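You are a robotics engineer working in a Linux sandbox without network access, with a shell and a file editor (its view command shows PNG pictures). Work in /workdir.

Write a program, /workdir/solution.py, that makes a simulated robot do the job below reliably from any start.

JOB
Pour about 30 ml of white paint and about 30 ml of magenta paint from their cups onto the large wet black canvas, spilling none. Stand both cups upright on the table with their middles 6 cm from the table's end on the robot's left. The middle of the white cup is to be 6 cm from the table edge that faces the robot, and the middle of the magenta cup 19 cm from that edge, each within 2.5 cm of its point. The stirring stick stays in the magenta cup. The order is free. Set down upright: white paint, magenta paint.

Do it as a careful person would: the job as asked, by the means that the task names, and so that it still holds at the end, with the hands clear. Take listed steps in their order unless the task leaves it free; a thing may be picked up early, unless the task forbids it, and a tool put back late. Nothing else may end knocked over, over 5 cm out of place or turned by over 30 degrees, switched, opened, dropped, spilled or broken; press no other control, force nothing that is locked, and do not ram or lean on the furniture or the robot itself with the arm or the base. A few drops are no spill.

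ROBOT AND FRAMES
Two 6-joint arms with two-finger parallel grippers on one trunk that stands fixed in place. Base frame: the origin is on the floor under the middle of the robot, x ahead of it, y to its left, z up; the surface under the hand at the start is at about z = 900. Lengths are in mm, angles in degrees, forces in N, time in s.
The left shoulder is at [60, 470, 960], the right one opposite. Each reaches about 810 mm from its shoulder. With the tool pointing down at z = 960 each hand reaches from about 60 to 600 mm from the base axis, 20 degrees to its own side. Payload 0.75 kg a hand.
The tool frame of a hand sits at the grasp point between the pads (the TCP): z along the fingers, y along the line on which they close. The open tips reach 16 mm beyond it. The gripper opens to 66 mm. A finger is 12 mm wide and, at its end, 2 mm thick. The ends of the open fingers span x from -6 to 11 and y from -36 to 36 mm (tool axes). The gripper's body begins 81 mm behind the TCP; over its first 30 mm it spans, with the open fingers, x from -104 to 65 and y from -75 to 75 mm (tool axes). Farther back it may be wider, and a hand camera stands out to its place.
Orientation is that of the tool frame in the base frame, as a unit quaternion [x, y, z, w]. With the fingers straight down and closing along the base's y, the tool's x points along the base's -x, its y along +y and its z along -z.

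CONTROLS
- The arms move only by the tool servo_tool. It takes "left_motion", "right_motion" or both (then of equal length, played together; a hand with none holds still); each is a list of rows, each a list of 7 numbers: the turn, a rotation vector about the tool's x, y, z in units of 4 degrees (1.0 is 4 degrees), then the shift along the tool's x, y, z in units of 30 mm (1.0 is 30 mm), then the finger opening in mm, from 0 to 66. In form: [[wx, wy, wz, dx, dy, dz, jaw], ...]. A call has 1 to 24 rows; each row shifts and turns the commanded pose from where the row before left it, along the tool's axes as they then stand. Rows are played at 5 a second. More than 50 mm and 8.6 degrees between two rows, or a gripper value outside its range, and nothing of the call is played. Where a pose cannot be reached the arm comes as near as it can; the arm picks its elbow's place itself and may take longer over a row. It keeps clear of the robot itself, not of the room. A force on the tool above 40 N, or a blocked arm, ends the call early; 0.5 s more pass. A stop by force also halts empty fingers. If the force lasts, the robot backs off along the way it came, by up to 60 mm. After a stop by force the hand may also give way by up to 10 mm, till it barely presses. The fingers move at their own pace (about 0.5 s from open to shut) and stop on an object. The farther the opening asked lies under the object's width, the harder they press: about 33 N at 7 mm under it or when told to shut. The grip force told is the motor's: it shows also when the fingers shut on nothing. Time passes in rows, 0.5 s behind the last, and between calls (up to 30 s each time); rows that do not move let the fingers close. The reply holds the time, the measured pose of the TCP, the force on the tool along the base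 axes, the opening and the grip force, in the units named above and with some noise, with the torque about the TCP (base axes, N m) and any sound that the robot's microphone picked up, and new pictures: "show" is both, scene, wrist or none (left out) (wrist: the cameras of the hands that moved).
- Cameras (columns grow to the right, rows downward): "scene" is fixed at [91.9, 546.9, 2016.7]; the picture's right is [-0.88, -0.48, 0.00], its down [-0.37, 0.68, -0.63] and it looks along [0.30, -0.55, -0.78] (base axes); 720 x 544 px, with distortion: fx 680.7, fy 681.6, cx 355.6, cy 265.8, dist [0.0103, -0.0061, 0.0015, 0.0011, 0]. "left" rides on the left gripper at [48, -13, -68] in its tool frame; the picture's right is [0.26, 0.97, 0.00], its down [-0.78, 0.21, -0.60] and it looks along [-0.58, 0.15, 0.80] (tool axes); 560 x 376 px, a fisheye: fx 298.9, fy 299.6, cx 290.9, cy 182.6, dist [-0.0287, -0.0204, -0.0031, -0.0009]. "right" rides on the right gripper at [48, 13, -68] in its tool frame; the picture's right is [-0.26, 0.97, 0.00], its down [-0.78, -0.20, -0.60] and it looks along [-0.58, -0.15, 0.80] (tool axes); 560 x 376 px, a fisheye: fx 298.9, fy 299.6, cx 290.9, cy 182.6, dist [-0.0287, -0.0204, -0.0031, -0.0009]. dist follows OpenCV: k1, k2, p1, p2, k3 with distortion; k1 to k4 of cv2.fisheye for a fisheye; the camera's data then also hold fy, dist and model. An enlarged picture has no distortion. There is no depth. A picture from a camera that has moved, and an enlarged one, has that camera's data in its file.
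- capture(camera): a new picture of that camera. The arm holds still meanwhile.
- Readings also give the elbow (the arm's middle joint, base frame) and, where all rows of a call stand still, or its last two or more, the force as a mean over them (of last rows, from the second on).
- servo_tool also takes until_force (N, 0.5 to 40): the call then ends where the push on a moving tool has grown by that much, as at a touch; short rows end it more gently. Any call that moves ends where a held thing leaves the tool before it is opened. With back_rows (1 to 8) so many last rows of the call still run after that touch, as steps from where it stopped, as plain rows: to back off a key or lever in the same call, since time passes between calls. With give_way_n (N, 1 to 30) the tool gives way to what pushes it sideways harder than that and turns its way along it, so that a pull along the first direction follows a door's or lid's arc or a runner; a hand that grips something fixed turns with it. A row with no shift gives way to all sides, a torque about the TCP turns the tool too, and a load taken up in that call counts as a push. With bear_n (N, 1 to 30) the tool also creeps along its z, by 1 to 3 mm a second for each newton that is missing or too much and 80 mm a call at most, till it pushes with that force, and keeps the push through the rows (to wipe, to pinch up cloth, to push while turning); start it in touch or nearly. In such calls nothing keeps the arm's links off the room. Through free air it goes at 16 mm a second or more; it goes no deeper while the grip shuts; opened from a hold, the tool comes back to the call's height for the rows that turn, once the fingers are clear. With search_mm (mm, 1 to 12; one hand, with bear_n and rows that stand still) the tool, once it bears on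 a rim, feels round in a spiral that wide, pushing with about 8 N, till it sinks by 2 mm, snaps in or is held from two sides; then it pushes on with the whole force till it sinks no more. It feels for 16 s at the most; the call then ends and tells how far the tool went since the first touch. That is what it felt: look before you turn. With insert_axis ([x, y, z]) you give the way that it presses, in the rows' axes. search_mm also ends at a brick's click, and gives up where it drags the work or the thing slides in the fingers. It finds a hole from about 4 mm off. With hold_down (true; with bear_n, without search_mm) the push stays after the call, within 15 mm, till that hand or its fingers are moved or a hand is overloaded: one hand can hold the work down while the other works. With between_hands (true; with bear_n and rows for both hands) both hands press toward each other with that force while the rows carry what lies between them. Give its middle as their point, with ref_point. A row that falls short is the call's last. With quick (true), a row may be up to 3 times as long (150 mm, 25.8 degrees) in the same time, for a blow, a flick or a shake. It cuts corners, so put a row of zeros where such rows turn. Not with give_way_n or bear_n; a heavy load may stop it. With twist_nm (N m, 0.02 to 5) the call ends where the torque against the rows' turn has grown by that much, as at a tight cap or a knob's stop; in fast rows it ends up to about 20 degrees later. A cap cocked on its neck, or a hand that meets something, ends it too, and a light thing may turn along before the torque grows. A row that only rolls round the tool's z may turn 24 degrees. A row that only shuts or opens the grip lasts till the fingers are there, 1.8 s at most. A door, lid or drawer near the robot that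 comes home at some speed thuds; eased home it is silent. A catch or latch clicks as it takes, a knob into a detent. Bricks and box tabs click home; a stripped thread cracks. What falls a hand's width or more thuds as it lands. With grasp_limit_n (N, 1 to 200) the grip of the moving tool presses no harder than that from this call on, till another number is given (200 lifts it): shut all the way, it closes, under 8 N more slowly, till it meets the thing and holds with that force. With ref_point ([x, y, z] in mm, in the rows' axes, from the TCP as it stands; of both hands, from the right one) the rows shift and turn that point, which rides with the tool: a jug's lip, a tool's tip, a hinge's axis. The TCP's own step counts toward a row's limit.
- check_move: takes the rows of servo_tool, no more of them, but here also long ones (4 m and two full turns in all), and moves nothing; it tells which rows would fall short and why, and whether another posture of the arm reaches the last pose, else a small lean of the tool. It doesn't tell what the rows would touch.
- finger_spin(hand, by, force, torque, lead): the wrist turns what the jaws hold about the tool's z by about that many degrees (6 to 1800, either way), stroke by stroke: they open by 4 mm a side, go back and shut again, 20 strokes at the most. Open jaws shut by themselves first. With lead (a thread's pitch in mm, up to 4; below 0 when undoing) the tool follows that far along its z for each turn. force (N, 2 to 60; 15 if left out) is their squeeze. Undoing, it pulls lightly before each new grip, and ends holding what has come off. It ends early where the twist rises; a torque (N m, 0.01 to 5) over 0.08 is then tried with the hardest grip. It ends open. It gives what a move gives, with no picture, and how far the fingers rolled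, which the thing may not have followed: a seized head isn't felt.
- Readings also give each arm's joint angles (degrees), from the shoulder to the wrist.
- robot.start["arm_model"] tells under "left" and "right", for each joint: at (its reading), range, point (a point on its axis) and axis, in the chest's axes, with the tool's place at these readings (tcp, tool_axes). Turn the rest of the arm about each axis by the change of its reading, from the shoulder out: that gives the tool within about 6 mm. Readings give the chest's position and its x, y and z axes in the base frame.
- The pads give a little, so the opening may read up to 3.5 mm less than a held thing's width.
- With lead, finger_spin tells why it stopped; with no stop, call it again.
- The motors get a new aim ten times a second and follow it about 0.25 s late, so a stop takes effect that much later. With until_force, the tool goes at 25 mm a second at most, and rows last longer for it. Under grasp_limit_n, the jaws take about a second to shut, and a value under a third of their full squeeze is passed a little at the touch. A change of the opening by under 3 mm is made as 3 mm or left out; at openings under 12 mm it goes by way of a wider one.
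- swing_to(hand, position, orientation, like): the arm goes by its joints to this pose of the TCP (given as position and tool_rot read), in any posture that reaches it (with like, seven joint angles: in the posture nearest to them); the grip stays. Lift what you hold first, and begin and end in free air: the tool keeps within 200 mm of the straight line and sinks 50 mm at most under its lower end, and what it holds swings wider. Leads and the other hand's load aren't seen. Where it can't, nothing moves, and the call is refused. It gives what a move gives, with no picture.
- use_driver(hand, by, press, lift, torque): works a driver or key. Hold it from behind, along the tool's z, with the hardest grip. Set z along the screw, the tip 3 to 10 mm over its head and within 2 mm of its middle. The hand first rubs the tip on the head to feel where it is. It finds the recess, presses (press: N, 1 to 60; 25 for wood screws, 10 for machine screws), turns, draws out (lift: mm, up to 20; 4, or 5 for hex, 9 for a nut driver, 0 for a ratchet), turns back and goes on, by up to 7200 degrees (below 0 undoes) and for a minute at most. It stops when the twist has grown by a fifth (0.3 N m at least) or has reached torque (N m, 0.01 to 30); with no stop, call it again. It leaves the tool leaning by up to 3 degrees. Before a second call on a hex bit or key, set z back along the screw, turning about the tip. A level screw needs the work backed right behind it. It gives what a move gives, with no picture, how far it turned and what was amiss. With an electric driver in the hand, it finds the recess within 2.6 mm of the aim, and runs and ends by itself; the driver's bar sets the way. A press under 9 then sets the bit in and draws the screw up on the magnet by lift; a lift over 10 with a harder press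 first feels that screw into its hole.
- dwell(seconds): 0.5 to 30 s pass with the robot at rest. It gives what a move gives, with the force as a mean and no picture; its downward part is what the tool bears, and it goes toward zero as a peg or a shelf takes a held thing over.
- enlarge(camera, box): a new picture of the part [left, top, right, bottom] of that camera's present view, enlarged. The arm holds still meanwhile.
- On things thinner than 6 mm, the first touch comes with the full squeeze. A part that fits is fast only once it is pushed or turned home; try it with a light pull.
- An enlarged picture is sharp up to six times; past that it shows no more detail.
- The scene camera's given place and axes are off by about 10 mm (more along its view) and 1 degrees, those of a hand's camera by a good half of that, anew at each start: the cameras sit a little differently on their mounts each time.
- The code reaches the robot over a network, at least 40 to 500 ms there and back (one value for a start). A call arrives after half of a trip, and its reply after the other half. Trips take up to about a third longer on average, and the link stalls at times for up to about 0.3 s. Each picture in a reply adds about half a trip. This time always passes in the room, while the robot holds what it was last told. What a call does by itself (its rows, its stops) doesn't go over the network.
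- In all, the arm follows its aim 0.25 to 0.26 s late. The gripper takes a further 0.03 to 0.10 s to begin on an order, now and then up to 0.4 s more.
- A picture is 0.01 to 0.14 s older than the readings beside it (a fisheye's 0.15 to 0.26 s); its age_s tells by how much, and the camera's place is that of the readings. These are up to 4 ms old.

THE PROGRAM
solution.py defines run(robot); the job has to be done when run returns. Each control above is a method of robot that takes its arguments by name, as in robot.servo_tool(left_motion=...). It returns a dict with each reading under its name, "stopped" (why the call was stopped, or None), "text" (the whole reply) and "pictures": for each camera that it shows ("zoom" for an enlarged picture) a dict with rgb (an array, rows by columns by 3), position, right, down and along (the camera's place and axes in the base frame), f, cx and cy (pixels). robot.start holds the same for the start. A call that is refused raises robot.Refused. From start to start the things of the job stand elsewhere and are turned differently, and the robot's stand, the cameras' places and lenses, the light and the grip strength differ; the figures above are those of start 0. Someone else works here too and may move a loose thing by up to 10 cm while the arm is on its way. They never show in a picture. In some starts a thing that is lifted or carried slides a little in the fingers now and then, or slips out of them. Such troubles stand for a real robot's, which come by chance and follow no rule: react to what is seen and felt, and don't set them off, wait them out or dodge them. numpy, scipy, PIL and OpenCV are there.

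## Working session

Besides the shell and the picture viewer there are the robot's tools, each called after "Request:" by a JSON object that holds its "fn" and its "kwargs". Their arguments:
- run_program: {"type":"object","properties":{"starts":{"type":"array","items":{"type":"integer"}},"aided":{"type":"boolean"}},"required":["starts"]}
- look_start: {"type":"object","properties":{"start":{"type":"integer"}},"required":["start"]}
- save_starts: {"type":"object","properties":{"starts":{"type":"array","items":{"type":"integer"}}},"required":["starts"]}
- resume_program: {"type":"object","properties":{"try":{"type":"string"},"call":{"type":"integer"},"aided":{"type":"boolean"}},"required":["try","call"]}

Start 0 reads:
clock: 0.0
left_position: [300.6, 469.9, 1158.1]
left_tool_rot: [-0.001, 1.0, 0.0, -0.003]
left_force: [-0.6, 0.3, 0.3]
left_torque: [-0.01, -0.01, 0.0]
left_width: 66.0
left_grasp_force: 0.1
left_joint angles: [0.0, -19.2, 0.0, 90.7, 0.0, 108.9, 0.1]
left_elbow: [16.9, 470.0, 1262.8]
right_position: [300.5, -469.6, 1158.4]
right_tool_rot: [0.002, 1.0, 0.001, -0.003]
right_force: [0.0, 0.1, 0.4]
right_torque: [-0.04, 0.03, -0.01]
right_width: 66.0
right_grasp_force: 0.1
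right_joint angles: [0.0, -19.2, 0.0, 90.7, 0.1, 108.9, 0.1]
right_elbow: [17.0, -470.1, 1263.2]
chest position: [0.2, -0.0, 959.9]
chest axes: [[1.0, 0.0, 0.0], [0.0, 1.0, 0.0], [0.0, 0.0, 1.0]]
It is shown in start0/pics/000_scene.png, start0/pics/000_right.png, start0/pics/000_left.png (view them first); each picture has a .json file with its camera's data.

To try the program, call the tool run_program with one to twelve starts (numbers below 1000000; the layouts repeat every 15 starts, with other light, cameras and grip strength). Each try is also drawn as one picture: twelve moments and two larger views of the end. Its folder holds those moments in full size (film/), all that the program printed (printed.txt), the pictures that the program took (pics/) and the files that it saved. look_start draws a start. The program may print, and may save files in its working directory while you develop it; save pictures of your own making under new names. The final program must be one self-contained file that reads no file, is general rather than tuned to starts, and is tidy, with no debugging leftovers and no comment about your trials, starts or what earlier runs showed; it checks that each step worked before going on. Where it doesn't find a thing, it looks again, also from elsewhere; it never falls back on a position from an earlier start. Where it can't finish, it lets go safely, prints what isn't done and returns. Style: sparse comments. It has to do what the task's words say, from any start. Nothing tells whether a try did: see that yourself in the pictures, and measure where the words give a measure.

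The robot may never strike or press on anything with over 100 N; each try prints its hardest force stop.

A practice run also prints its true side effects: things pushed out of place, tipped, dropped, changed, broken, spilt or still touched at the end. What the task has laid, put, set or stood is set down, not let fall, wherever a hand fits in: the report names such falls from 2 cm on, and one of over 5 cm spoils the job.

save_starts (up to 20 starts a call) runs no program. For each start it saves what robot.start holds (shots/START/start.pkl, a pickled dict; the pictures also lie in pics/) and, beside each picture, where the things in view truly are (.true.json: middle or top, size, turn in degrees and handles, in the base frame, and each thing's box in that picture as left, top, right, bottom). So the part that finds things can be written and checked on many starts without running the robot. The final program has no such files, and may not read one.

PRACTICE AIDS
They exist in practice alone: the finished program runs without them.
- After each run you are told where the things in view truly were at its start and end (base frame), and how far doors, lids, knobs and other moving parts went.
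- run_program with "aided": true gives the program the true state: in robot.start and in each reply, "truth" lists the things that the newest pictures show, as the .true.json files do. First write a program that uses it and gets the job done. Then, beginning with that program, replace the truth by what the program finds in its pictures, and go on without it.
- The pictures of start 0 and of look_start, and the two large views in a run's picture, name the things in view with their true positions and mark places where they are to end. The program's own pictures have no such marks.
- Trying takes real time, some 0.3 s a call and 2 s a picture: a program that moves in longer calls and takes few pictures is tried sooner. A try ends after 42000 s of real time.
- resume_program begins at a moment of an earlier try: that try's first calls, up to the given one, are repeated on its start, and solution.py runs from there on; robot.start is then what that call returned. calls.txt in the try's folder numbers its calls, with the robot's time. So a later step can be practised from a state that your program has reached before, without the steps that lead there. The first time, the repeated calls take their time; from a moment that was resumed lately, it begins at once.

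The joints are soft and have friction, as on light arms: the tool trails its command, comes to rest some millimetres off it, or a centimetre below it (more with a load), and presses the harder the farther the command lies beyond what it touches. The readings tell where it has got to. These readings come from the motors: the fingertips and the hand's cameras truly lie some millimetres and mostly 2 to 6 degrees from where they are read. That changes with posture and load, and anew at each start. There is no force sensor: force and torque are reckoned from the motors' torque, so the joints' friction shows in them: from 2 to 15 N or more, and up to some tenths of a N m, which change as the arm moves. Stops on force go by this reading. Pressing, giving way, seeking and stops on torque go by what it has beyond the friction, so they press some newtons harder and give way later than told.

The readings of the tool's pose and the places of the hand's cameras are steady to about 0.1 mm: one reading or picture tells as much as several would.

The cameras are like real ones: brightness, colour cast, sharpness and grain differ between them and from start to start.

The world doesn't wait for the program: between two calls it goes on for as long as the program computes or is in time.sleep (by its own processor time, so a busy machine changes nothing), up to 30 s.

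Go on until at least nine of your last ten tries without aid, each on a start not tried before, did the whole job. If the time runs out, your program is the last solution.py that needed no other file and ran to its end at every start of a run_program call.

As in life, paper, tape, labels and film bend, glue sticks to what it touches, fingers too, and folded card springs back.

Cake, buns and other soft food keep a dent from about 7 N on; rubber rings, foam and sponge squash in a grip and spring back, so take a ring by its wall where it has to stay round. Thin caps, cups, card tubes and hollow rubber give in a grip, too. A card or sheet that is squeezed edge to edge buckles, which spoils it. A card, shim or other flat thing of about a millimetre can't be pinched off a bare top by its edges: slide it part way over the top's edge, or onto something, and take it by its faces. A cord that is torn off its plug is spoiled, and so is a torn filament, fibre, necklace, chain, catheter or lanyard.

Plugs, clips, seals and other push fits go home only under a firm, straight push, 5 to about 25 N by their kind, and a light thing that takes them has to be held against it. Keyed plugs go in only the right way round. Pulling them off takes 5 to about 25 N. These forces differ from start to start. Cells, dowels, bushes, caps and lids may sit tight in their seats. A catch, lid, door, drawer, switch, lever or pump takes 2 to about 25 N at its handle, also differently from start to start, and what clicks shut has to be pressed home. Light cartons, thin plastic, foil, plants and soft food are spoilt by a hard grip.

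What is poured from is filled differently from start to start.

```bash
cd /workdir; ls -laR . | head -50; cat start0/pics/*.json; nproc; free -g; python3 -V
```

```text
.:
total 16
drwxr-xr-x  4 agent agent 4096 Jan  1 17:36 .
drwxr-xr-x 22 root  root  4096 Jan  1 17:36 ..
drwxr-xr-x  2 agent agent 4096 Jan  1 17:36 pics
drwxr-xr-x  3 agent agent 4096 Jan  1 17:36 start0

./pics:
total 8
drwxr-xr-x 2 agent agent 4096 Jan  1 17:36 .
drwxr-xr-x 4 agent agent 4096 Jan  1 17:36 ..

./start0:
total 12
drwxr-xr-x 3 agent agent 4096 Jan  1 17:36 .
drwxr-xr-x 4 agent agent 4096 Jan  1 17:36 ..
drwxr-xr-x 2 agent agent 4096 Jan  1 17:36 pics

./start0/pics:
total 1096
drwxr-xr-x 2 agent agent   4096 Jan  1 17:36 .
drwxr-xr-x 3 agent agent   4096 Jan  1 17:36 ..
-rw-r--r-- 1 agent agent    274 Jan  1  1970 000_left.json
-rw-r--r-- 1 agent agent 282341 Jan  1  1970 000_left.png
-rw-r--r-- 1 agent agent    275 Jan  1  1970 000_right.json
-rw-r--r-- 1 agent agent 272613 Jan  1  1970 000_right.png
-rw-r--r-- 1 agent agent    273 Jan  1  1970 000_scene.json
-rw-r--r-- 1 agent agent 540750 Jan  1  1970 000_scene.png
{"position": [252.4, 456.7, 1226.9], "right": [-0.2577, 0.9662, 0.002], "down": [0.7789, 0.2066, 0.5921], "along": [0.5717, 0.1542, -0.8059], "f": 298.9, "cx": 290.9, "cy": 182.6, "fy": 299.6, "dist": [-0.0287, -0.0204, -0.0031, -0.0009], "model": "fisheye", "age_s": 0.209}{"position": [253.7, -456.7, 1226.9], "right": [0.2588, 0.966, 0.0008], "down": [0.778, -0.2089, 0.5926], "along": [0.5725, -0.1527, -0.8055], "f": 298.9, "cx": 290.9, "cy": 182.6, "fy": 299.6, "dist": [-0.0287, -0.0204, -0.0031, -0.0009], "model": "fisheye", "age_s": 0.234}{"position": [91.9, 546.9, 2016.7], "right": [-0.8785, -0.4777, 0.0], "down": [-0.3715, 0.6832, -0.6287], "along": [0.3003, -0.5523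, -0.7776], "f": 680.7, "cx": 355.6, "cy": 265.8, "fy": 681.6, "dist": [0.0103, -0.0061, 0.0015, 0.0011, 0], "model": "radial", "age_s": 0.11}2
               total        used        free      shared  buff/cache   available
Mem:               3           0           3           0           0           3
Swap:              0           0           0
Python 3.13.15
```

View /workdir/start0/pics/000_scene.png

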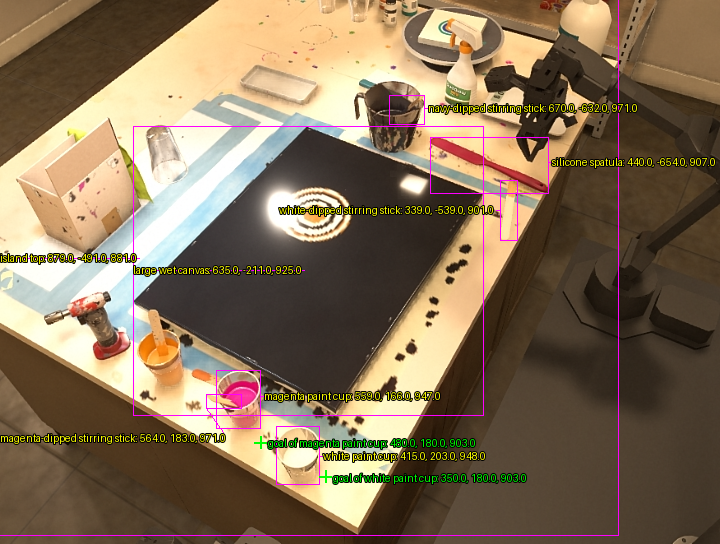

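View /workdir/start0/pics/000_left.png

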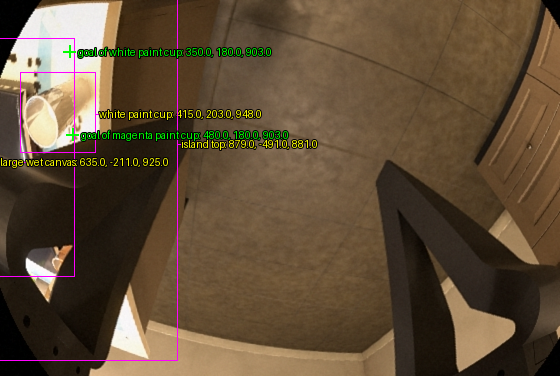

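View /workdir/start0/pics/000_right.png

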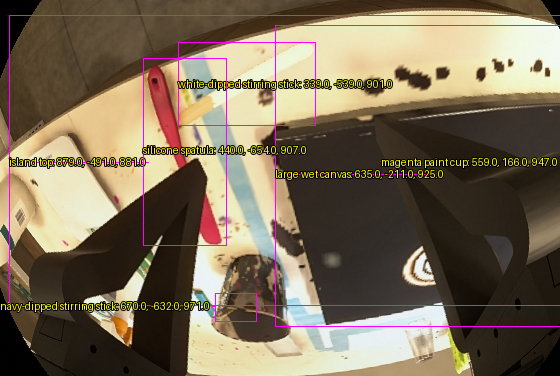

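Request:
{"fn": "save_starts", "kwargs": {"starts": [0,1,2,3,4,5,6,7,8,9,10,11,12,13,14,15,16,17,18,19]}}

```text
shots/0: start.pkl, pics/000_scene.true.json, pics/000_right.true.json, pics/000_left.true.json
shots/1: start.pkl, pics/000_scene.true.json, pics/000_right.true.json, pics/000_left.true.json
shots/2: start.pkl, pics/000_scene.true.json, pics/000_right.true.json, pics/000_left.true.json
shots/3: start.pkl, pics/000_scene.true.json, pics/000_right.true.json, pics/000_left.true.json
shots/4: start.pkl, pics/000_scene.true.json, pics/000_right.true.json, pics/000_left.true.json
shots/5: start.pkl, pics/000_scene.true.json, pics/000_right.true.json, pics/000_left.true.json
shots/6: start.pkl, pics/000_scene.true.json, pics/000_right.true.json, pics/000_left.true.json
shots/7: start.pkl, pics/000_scene.true.json, pics/000_right.true.json, pics/000_left.true.json
shots/8: start.pkl, pics/000_scene.true.json, pics/000_right.true.json, pics/000_left.true.json
shots/9: start.pkl, pics/000_scene.true.json, pics/000_right.true.json, pics/000_left.true.json
shots/10: start.pkl, pics/000_scene.true.json, pics/000_right.true.json, pics/000_left.true.json
shots/11: start.pkl, pics/000_scene.true.json, pics/000_right.true.json, pics/000_left.true.json
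shots/12: start.pkl, pics/000_scene.true.json, pics/000_right.true.json, pics/000_left.true.json
shots/13: start.pkl, pics/000_scene.true.json, pics/000_right.true.json, pics/000_left.true.json
shots/14: start.pkl, pics/000_scene.true.json, pics/000_right.true.json, pics/000_left.true.json
shots/15: start.pkl, pics/000_scene.true.json, pics/000_right.true.json, pics/000_left.true.json
shots/16: start.pkl, pics/000_scene.true.json, pics/000_right.true.json, pics/000_left.true.json
shots/17: start.pkl, pics/000_scene.true.json, pics/000_right.true.json, pics/000_left.true.json
shots/18: start.pkl, pics/000_scene.true.json, pics/000_right.true.json, pics/000_left.true.json
shots/19: start.pkl, pics/000_scene.true.json, pics/000_right.true.json, pics/000_left.true.json
```

```bash
cd /workdir; ls shots shots/0 shots/0/pics; cat shots/0/pics/000_scene.true.json; python3 -c "
import pickle
d=pickle.load(open('shots/0/start.pkl','rb'))
for k,v in d.items():
    if k=='pictures':
        for c,p in v.items(): print(c,{a:(b if a!='rgb' else b.shape) for a,b in p.items()})
    else: print(k,v)
"
```

```text
shots:
0
1
10
11
12
13
14
15
16
17
18
19
2
3
4
5
6
7
8
9

shots/0:
pics
start.pkl

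shots/0/pics:
000_left.json
000_left.png
000_left.true.json
000_right.json
000_right.png
000_right.true.json
000_scene.json
000_scene.png
000_scene.true.json
{"time_s": 0.0, "things": [{"name": "white paint cup", "centre": [415.0, 203.0, 948.0], "size": [66.0, 66.0, 96.0], "yaw": -62.0, "tilt": 0, "foot_top_z": [900.0, 996.0], "box": [276, 426, 319, 484]}, {"name": "large wet canvas", "centre": [635.0, -211.0, 925.0], "size": [610.0, 466.0, 50.0], "yaw": -91.0, "tilt": 0, "foot_top_z": [900.0, 950.0], "box": [133, 126, 483, 415]}, {"name": "island top", "centre": [879.0, -491.0, 881.0], "size": [1458.0, 1182.0, 38.0], "yaw": 90.0, "tilt": 0, "foot_top_z": [862.0, 900.0], "box": [-13, -14, 618, 535]}, {"name": "magenta paint cup", "centre": [559.0, 166.0, 947.0], "size": [72.0, 72.0, 94.0], "yaw": 90.0, "tilt": 0, "foot_top_z": [900.0, 994.0], "box": [216, 370, 260, 428]}, {"name": "white-dipped stirring stick", "centre": [339.0, -539.0, 901.0], "size": [190.0, 19.0, 2.0], "yaw": -75.0, "tilt": 0, "foot_top_z": [900.0, 902.0], "box": [500, 180, 517, 240]}, {"name": "silicone spatula", "centre": [440.0, -654.0, 907.0], "size": [316.0, 37.0, 14.0], "yaw": -8.0, "tilt": 0, "foot_top_z": [900.0, 914.0], "box": [430, 137, 548, 193]}, {"name": "magenta-dipped stirring stick", "centre": [564.0, 183.0, 971.0], "size": [150.0, 18.0, 2.0], "yaw": 75.0, "tilt": 62, "foot_top_z": [904.0, 1037.0], "box": [206, 394, 241, 408]}, {"name": "navy-dipped stirring stick", "centre": [670.0, -632.0, 971.0], "size": [176.0, 19.0, 2.0], "yaw": -157.0, "tilt": 49, "foot_top_z": [904.0, 1037.0], "box": [389, 95, 424, 124]}]}stopped None
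text clock: 0.0
left_position: [300.6, 469.9, 1158.1]
left_tool_rot: [-0.001, 1.0, 0.0, -0.003]
left_force: [-0.6, 0.3, 0.3]
left_torque: [-0.01, -0.01, 0.0]
left_width: 66.0
left_grasp_force: 0.1
left_joint angles: [0.0, -19.2, 0.0, 90.7, 0.0, 108.9, 0.1]
left_elbow: [16.9, 470.0, 1262.8]
right_position: [300.5, -469.6, 1158.4]
right_tool_rot: [0.002, 1.0, 0.001, -0.003]
right_force: [0.0, 0.1, 0.4]
right_torque: [-0.04, 0.03, -0.01]
right_width: 66.0
right_grasp_force: 0.1
right_joint angles: [0.0, -19.2, 0.0, 90.7, 0.1, 108.9, 0.1]
right_elbow: [17.0, -470.1, 1263.2]
chest position: [0.2, -0.0, 959.9]
chest axes: [[1.0, 0.0, 0.0], [0.0, 1.0, 0.0], [0.0, 0.0, 1.0]]
clock 0.0
left_position [300.6, 469.9, 1158.1]
left_tool_rot [-0.001, 1.0, 0.0, -0.003]
left_force [-0.6, 0.3, 0.3]
left_torque [-0.01, -0.01, 0.0]
left_width 66.0
left_grasp_force 0.1
left_joint angles [0.0, -19.2, 0.0, 90.7, 0.0, 108.9, 0.1]
left_elbow [16.9, 470.0, 1262.8]
right_position [300.5, -469.6, 1158.4]
right_tool_rot [0.002, 1.0, 0.001, -0.003]
right_force [0.0, 0.1, 0.4]
right_torque [-0.04, 0.03, -0.01]
right_width 66.0
right_grasp_force 0.1
right_joint angles [0.0, -19.2, 0.0, 90.7, 0.1, 108.9, 0.1]
right_elbow [17.0, -470.1, 1263.2]
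chest position [0.2, -0.0, 959.9]
chest axes [[1.0, 0.0, 0.0], [0.0, 1.0, 0.0], [0.0, 0.0, 1.0]]
scene {'position': array([  91.9,  546.9, 2016.7]), 'right': array([-0.8785, -0.4777,  0.    ]), 'down': array([-0.3715,  0.6832, -0.6287]), 'along': array([ 0.3003, -0.5523, -0.7776]), 'f': 680.7, 'cx': 355.6, 'cy': 265.8, 'fy': 681.6, 'dist': array([ 0.0103, -0.0061,  0.0015,  0.0011,  0.    ]), 'model': 'radial', 'age_s': 0.11, 'rgb': (544, 720, 3)}
right {'position': array([ 253.7, -456.7, 1226.9]), 'right': array([2.588e-01, 9.660e-01, 8.000e-04]), 'down': array([ 0.778 , -0.2089,  0.5926]), 'along': array([ 0.5725, -0.1527, -0.8055]), 'f': 298.9, 'cx': 290.9, 'cy': 182.6, 'fy': 299.6, 'dist': array([-0.0287, -0.0204, -0.0031, -0.0009]), 'model': 'fisheye', 'age_s': 0.234, 'rgb': (376, 560, 3)}
left {'position': array([ 252.4,  456.7, 1226.9]), 'right': array([-0.2577,  0.9662,  0.002 ]), 'down': array([0.7789, 0.2066, 0.5921]), 'along': array([ 0.5717,  0.1542, -0.8059]), 'f': 298.9, 'cx': 290.9, 'cy': 182.6, 'fy': 299.6, 'dist': array([-0.0287, -0.0204, -0.0031, -0.0009]), 'model': 'fisheye', 'age_s': 0.209, 'rgb': (376, 560, 3)}
arm_model {'left': {'at': [0.0, -19.22, 0.0, 90.75, 0.04, 108.91, 0.07], 'range': [[-175.0, 175.0], [-104.0, 70.0], [0.0, 0.0], [2.0, 178.0], [-175.0, 175.0], [-105.0, 126.0], [-175.0, 175.0]], 'point': [[60.0, 470.0, -48.0], [60.0, 470.0, 0.0], [60.0, 470.0, 0.0], [17.5, 470.0, 302.9], [207.2, 470.0, 366.2], [302.1, 470.0, 397.9], [301.2, 469.9, 293.2]], 'axis': [[0.0, 0.0, -1.0], [0.0, 1.0, 0.0], [0.0, 0.0, 0.0], [0.0, 1.0, 0.0], [-0.9485, 0.0, -0.3167], [0.0002, 1.0, -0.0006], [0.0078, 0.0006, 1.0]], 'slides': [False, False, False, False, False, False, False], 'tcp': [300.6, 469.9, 198.2], 'tool_axes': [[-1.0, -0.0018, 0.007], [-0.0018, 1.0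, -0.0006], [-0.007, -0.0006, -1.0]]}, 'right': {'at': [0.0, -19.24, 0.0, 90.74, 0.09, 108.89, 0.15], 'range': [[-175.0, 175.0], [-104.0, 70.0], [0.0, 0.0], [2.0, 178.0], [-175.0, 175.0], [-105.0, 126.0], [-175.0, 175.0]], 'point': [[60.0, -470.0, -48.1], [60.0, -470.0, 0.0], [60.0, -470.0, 0.0], [17.3, -470.0, 302.9], [207.0, -470.0, 366.3], [301.8, -470.0, 398.1], [301.1, -469.8, 293.3]], 'axis': [[0.0, 0.0, 1.0], [-0.0001, 1.0, 0.0], [0.0, 0.0, 0.0], [-0.0001, 1.0, 0.0], [0.9483, 0.0001, 0.3174], [-0.0006, 1.0, 0.0015], [-0.0067, 0.0015, -1.0]], 'slides': [False, False, False, False, False, False, False], 'tcp': [300.6, -469.7, 198.3], 'tool_axes': [[-1.0, 0.0028, 0.0059], [0.0028, 1.0, 0.0014], [-0.0059, 0.0015, -1.0]]}}
```

```bash
cd /workdir; python3 -c "
import json,pickle
for s in range(20):
    t=json.load(open(f'shots/{s}/pics/000_scene.true.json'))
    d=pickle.load(open(f'shots/{s}/start.pkl','rb'))
    print('---',s, d['pictures']['scene']['position'], d['pictures']['scene']['along'], d['pictures']['scene']['f'], d['left_position'], d['chest position'])
    for th in t['things']:
        if any(k in th['name'] for k in ['cup','canvas','island','magenta']):
            print('   ',th['name'],th['centre'],th['size'],th['yaw'],th['tilt'],th['foot_top_z'])
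"
python3 -c "
from PIL import Image
for k in range(0,20,4):
    im=Image.new('RGB',(1440,1088))
    for i in range(4):
        im.paste(Image.open(f'/workdir/shots/{k+i}/pics/000_scene.png'),((i%2)*720,(i//2)*544))
    im.save(f'/tmp/m{k}.png')
"
```

```text
--- 0 [  91.9  546.9 2016.7] [ 0.3003 -0.5523 -0.7776] 680.7 [300.6, 469.9, 1158.1] [0.2, -0.0, 959.9]
    white paint cup [415.0, 203.0, 948.0] [66.0, 66.0, 96.0] -62.0 0 [900.0, 996.0]
    large wet canvas [635.0, -211.0, 925.0] [610.0, 466.0, 50.0] -91.0 0 [900.0, 950.0]
    island top [879.0, -491.0, 881.0] [1458.0, 1182.0, 38.0] 90.0 0 [862.0, 900.0]
    magenta paint cup [559.0, 166.0, 947.0] [72.0, 72.0, 94.0] 90.0 0 [900.0, 994.0]
    magenta-dipped stirring stick [564.0, 183.0, 971.0] [150.0, 18.0, 2.0] 75.0 62 [904.0, 1037.0]
--- 1 [ 456.2 -640.6 2053.9] [ 0.0774  0.514  -0.8543] 632.7 [300.8, 469.7, 1158.4] [0.1, -0.0, 960.3]
    white paint cup [449.0, 122.0, 948.0] [66.0, 66.0, 96.0] 23.0 0 [900.0, 996.0]
    large wet canvas [609.0, -209.0, 925.0] [610.0, 466.0, 50.0] 5.0 0 [900.0, 950.0]
    island top [879.0, -541.0, 881.0] [1458.0, 1182.0, 38.0] 90.0 0 [862.0, 900.0]
    magenta paint cup [559.0, 116.0, 947.0] [72.0, 72.0, 94.0] 90.0 0 [900.0, 994.0]
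--- 2 [1451.2  -99.9 1805.7] [-0.7494 -0.0044 -0.6621] 633.8 [300.8, 470.2, 1158.4] [0.1, -0.1, 960.0]
    white paint cup [438.0, 206.0, 948.0] [66.0, 66.0, 96.0] 179.0 0 [900.0, 996.0]
    large wet canvas [619.0, -235.0, 925.0] [610.0, 466.0, 50.0] 10.0 0 [900.0, 950.0]
    island top [879.0, -491.0, 881.0] [1458.0, 1182.0, 38.0] 90.0 0 [862.0, 900.0]
    magenta paint cup [559.0, 166.0, 947.0] [72.0, 72.0, 94.0] 90.0 0 [900.0, 994.0]
    magenta-dipped stirring stick [564.0, 183.0, 971.0] [150.0, 18.0, 2.0] 75.0 62 [904.0, 1037.0]
--- 3 [ 700.9  824.  1839.2] [-0.2155 -0.7458 -0.6304] 700.2 [300.5, 470.1, 1157.6] [0.0, 0.2, 960.0]
    white paint cup [462.0, 138.0, 948.0] [66.0, 66.0, 96.0] -26.0 0 [900.0, 996.0]
    large wet canvas [564.0, -258.0, 925.0] [610.0, 466.0, 50.0] 5.0 0 [900.0, 950.0]
    island top [879.0, -541.0, 881.0] [1458.0, 1182.0, 38.0] 90.0 0 [862.0, 900.0]
    magenta paint cup [559.0, 116.0, 947.0] [72.0, 72.0, 94.0] 90.0 0 [900.0, 994.0]
--- 4 [1408.2  -45.2 1739.3] [-0.7905 -0.0183 -0.6122] 641.4 [300.5, 469.8, 1158.4] [-0.0, -0.2, 960.0]
    white paint cup [428.0, 197.0, 948.0] [66.0, 66.0, 96.0] -75.0 0 [900.0, 996.0]
    large wet canvas [554.0, -184.0, 925.0] [610.0, 466.0, 50.0] 172.0 0 [900.0, 950.0]
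    island top [879.0, -491.0, 881.0] [1458.0, 1182.0, 38.0] 90.0 0 [862.0, 900.0]
    magenta paint cup [559.0, 166.0, 947.0] [72.0, 72.0, 94.0] 90.0 0 [900.0, 994.0]
    magenta-dipped stirring stick [564.0, 183.0, 971.0] [150.0, 18.0, 2.0] 75.0 62 [904.0, 1037.0]
--- 5 [ 1054.  -1006.4  2003.7] [-0.4128  0.5713 -0.7093] 665.5 [300.5, 469.4, 1158.0] [-0.2, -0.0, 960.0]
    white paint cup [519.0, 252.0, 948.0] [66.0, 66.0, 96.0] 5.0 0 [900.0, 996.0]
    large wet canvas [569.0, -240.0, 908.0] [610.0, 466.0, 50.0] -1.0 4 [863.0, 952.0]
    island top [929.0, -441.0, 881.0] [1458.0, 1182.0, 38.0] 90.0 0 [862.0, 900.0]
    magenta paint cup [609.0, 216.0, 947.0] [72.0, 72.0, 94.0] 90.0 0 [900.0, 994.0]
    magenta-dipped stirring stick [614.0, 233.0, 971.0] [150.0, 18.0, 2.0] 75.0 62 [904.0, 1037.0]
--- 6 [1272.8 -584.2 1689.7] [-0.6678  0.3502 -0.6568] 526.4 [300.8, 470.7, 1158.0] [-0.0, 0.2, 960.1]
    white paint cup [468.0, 176.0, 948.0] [66.0, 66.0, 96.0] -179.0 0 [900.0, 996.0]
    large wet canvas [573.0, -225.0, 925.0] [610.0, 466.0, 50.0] 174.0 0 [900.0, 950.0]
    island top [879.0, -491.0, 881.0] [1458.0, 1182.0, 38.0] 90.0 0 [862.0, 900.0]
    magenta paint cup [559.0, 166.0, 947.0] [72.0, 72.0, 94.0] 90.0 0 [900.0, 994.0]
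    magenta-dipped stirring stick [564.0, 183.0, 971.0] [150.0, 18.0, 2.0] 75.0 62 [904.0, 1037.0]
--- 7 [ 862.1 -471.2 1996. ] [-0.3282  0.3246 -0.8871] 470.4 [300.5, 470.6, 1158.5] [-0.1, -0.1, 960.0]
    white paint cup [454.0, 195.0, 948.0] [66.0, 66.0, 96.0] -99.0 0 [900.0, 996.0]
    large wet canvas [568.0, -150.0, 925.0] [610.0, 466.0, 50.0] -179.0 0 [900.0, 950.0]
    island top [879.0, -491.0, 881.0] [1458.0, 1182.0, 38.0] 90.0 0 [862.0, 900.0]
    magenta paint cup [559.0, 166.0, 947.0] [72.0, 72.0, 94.0] 90.0 0 [900.0, 994.0]
    magenta-dipped stirring stick [564.0, 183.0, 971.0] [150.0, 18.0, 2.0] 75.0 62 [904.0, 1037.0]
--- 8 [ 914.7 -886.1 1704.3] [-0.3755  0.6267 -0.6829] 516.3 [300.4, 469.8, 1158.1] [0.0, 0.0, 959.9]
    white paint cup [425.0, 233.0, 948.0] [66.0, 66.0, 96.0] 158.0 0 [900.0, 996.0]
    large wet canvas [641.0, -178.0, 925.0] [610.0, 466.0, 50.0] -171.0 0 [900.0, 950.0]
    island top [879.0, -441.0, 881.0] [1458.0, 1182.0, 38.0] 90.0 0 [862.0, 900.0]
    magenta paint cup [559.0, 216.0, 947.0] [72.0, 72.0, 94.0] 90.0 0 [900.0, 994.0]
    magenta-dipped stirring stick [564.0, 233.0, 971.0] [150.0, 18.0, 2.0] 75.0 62 [904.0, 1037.0]
--- 9 [1292.  -292.9 1776.2] [-0.6682  0.168  -0.7248] 537.3 [300.2, 469.8, 1157.6] [0.1, -0.1, 960.0]
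    white paint cup [466.0, 241.0, 948.0] [66.0, 66.0, 96.0] 148.0 0 [900.0, 996.0]
    large wet canvas [604.0, -136.0, 909.0] [610.0, 466.0, 50.0] 3.0 3 [865.0, 953.0]
    island top [929.0, -441.0, 881.0] [1458.0, 1182.0, 38.0] 90.0 0 [862.0, 900.0]
    magenta paint cup [609.0, 216.0, 947.0] [72.0, 72.0, 94.0] 90.0 0 [900.0, 994.0]
    magenta-dipped stirring stick [614.0, 233.0, 971.0] [150.0, 18.0, 2.0] 75.0 62 [904.0, 1037.0]
--- 10 [1412.3  139.7 1737.7] [-0.7729 -0.1567 -0.6149] 610.3 [300.1, 469.9, 1158.0] [-0.1, 0.1, 960.1]
    white paint cup [455.0, 177.0, 948.0] [66.0, 66.0, 96.0] -138.0 0 [900.0, 996.0]
    large wet canvas [661.0, -146.0, 925.0] [610.0, 466.0, 50.0] -1.0 0 [900.0, 950.0]
    island top [879.0, -491.0, 881.0] [1458.0, 1182.0, 38.0] 90.0 0 [862.0, 900.0]
    magenta paint cup [559.0, 166.0, 947.0] [72.0, 72.0, 94.0] 90.0 0 [900.0, 994.0]
    magenta-dipped stirring stick [564.0, 183.0, 971.0] [150.0, 18.0, 2.0] 75.0 62 [904.0, 1037.0]
--- 11 [1101.1 -692.9 1849.4] [-0.4949  0.3804 -0.7812] 462.5 [300.7, 470.0, 1157.8] [0.1, -0.0, 960.0]
    white paint cup [465.0, 156.0, 948.0] [66.0, 66.0, 96.0] -10.0 0 [900.0, 996.0]
    large wet canvas [708.0, -204.0, 925.0] [610.0, 466.0, 50.0] -178.0 0 [900.0, 950.0]
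    island top [879.0, -491.0, 881.0] [1458.0, 1182.0, 38.0] 90.0 0 [862.0, 900.0]
    magenta paint cup [559.0, 166.0, 947.0] [72.0, 72.0, 94.0] 90.0 0 [900.0, 994.0]
    magenta-dipped stirring stick [564.0, 183.0, 971.0] [150.0, 18.0, 2.0] 75.0 62 [904.0, 1037.0]
--- 12 [ 931.9 -658.3 1859.7] [-0.4192  0.4204 -0.8047] 468.2 [300.5, 470.2, 1158.1] [0.0, -0.0, 960.2]
    white paint cup [495.0, 200.0, 948.0] [66.0, 66.0, 96.0] 66.0 0 [900.0, 996.0]
    large wet canvas [627.0, -146.0, 925.0] [610.0, 466.0, 50.0] 178.0 0 [900.0, 950.0]
    island top [929.0, -491.0, 881.0] [1458.0, 1182.0, 38.0] 90.0 0 [862.0, 900.0]
    magenta paint cup [609.0, 166.0, 947.0] [72.0, 72.0, 94.0] 90.0 0 [900.0, 994.0]
--- 13 [1322.5 -643.3 1708.7] [-0.643   0.3571 -0.6776] 513.8 [300.7, 469.4, 1158.4] [-0.0, -0.0, 960.0]
    white paint cup [468.0, 181.0, 948.0] [66.0, 66.0, 96.0] 165.0 0 [900.0, 996.0]
    large wet canvas [666.0, -211.0, 925.0] [610.0, 466.0, 50.0] -170.0 0 [900.0, 950.0]
    island top [879.0, -491.0, 881.0] [1458.0, 1182.0, 38.0] 90.0 0 [862.0, 900.0]
    magenta paint cup [559.0, 166.0, 947.0] [72.0, 72.0, 94.0] 90.0 0 [900.0, 994.0]
    magenta-dipped stirring stick [564.0, 183.0, 971.0] [150.0, 18.0, 2.0] 75.0 62 [904.0, 1037.0]
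--- 14 [ 492.   763.  1958.2] [-0.0516 -0.7226 -0.6893] 737.4 [300.2, 470.3, 1157.7] [-0.2, 0.1, 959.9]
    white paint cup [460.0, 139.0, 948.0] [66.0, 66.0, 96.0] 115.0 0 [900.0, 996.0]
    large wet canvas [606.0, -264.0, 925.0] [610.0, 466.0, 50.0] 174.0 0 [900.0, 950.0]
    island top [879.0, -541.0, 881.0] [1458.0, 1182.0, 38.0] 90.0 0 [862.0, 900.0]
    magenta paint cup [559.0, 116.0, 947.0] [72.0, 72.0, 94.0] 90.0 0 [900.0, 994.0]
--- 15 [ 914.8 -679.3 1935. ] [-0.3874  0.395  -0.833 ] 461.1 [300.5, 469.7, 1158.3] [-0.1, 0.1, 960.0]
    white paint cup [415.0, 203.0, 948.0] [66.0, 66.0, 96.0] -62.0 0 [900.0, 996.0]
    large wet canvas [635.0, -211.0, 925.0] [610.0, 466.0, 50.0] -91.0 0 [900.0, 950.0]
    island top [879.0, -491.0, 881.0] [1458.0, 1182.0, 38.0] 90.0 0 [862.0, 900.0]
    magenta paint cup [559.0, 166.0, 947.0] [72.0, 72.0, 94.0] 90.0 0 [900.0, 994.0]
    magenta-dipped stirring stick [564.0, 183.0, 971.0] [150.0, 18.0, 2.0] 75.0 62 [904.0, 1037.0]
--- 16 [ 918.   773.4 1832.5] [-0.3988 -0.7021 -0.59  ] 634.5 [300.6, 469.6, 1158.4] [0.0, 0.0, 960.0]
    white paint cup [449.0, 122.0, 948.0] [66.0, 66.0, 96.0] 23.0 0 [900.0, 996.0]
    large wet canvas [609.0, -209.0, 925.0] [610.0, 466.0, 50.0] 5.0 0 [900.0, 950.0]
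    island top [879.0, -541.0, 881.0] [1458.0, 1182.0, 38.0] 90.0 0 [862.0, 900.0]
    magenta paint cup [559.0, 116.0, 947.0] [72.0, 72.0, 94.0] 90.0 0 [900.0, 994.0]
--- 17 [ 231.   655.1 2008.5] [ 0.1547 -0.635  -0.7568] 708.7 [300.9, 470.4, 1158.1] [-0.0, -0.2, 960.1]
    white paint cup [438.0, 206.0, 948.0] [66.0, 66.0, 96.0] 179.0 0 [900.0, 996.0]
    large wet canvas [619.0, -235.0, 925.0] [610.0, 466.0, 50.0] 10.0 0 [900.0, 950.0]
    island top [879.0, -491.0, 881.0] [1458.0, 1182.0, 38.0] 90.0 0 [862.0, 900.0]
    magenta paint cup [559.0, 166.0, 947.0] [72.0, 72.0, 94.0] 90.0 0 [900.0, 994.0]
    magenta-dipped stirring stick [564.0, 183.0, 971.0] [150.0, 18.0, 2.0] 75.0 62 [904.0, 1037.0]
--- 18 [ 727.9  811.1 1846.5] [-0.2407 -0.7352 -0.6336] 713.0 [300.5, 470.4, 1157.4] [0.1, 0.1, 960.0]
    white paint cup [462.0, 138.0, 948.0] [66.0, 66.0, 96.0] -26.0 0 [900.0, 996.0]
    large wet canvas [564.0, -258.0, 925.0] [610.0, 466.0, 50.0] 5.0 0 [900.0, 950.0]
    island top [879.0, -541.0, 881.0] [1458.0, 1182.0, 38.0] 90.0 0 [862.0, 900.0]
    magenta paint cup [559.0, 116.0, 947.0] [72.0, 72.0, 94.0] 90.0 0 [900.0, 994.0]
--- 19 [-239.4  602.2 1677.6] [ 0.6527 -0.5665 -0.503 ] 729.9 [300.7, 469.9, 1158.6] [0.1, 0.0, 959.9]
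    white paint cup [428.0, 197.0, 948.0] [66.0, 66.0, 96.0] -75.0 0 [900.0, 996.0]
    large wet canvas [554.0, -184.0, 925.0] [610.0, 466.0, 50.0] 172.0 0 [900.0, 950.0]
    island top [879.0, -491.0, 881.0] [1458.0, 1182.0, 38.0] 90.0 0 [862.0, 900.0]
    magenta paint cup [559.0, 166.0, 947.0] [72.0, 72.0, 94.0] 90.0 0 [900.0, 994.0]
    magenta-dipped stirring stick [564.0, 183.0, 971.0] [150.0, 18.0, 2.0] 75.0 62 [904.0, 1037.0]
```

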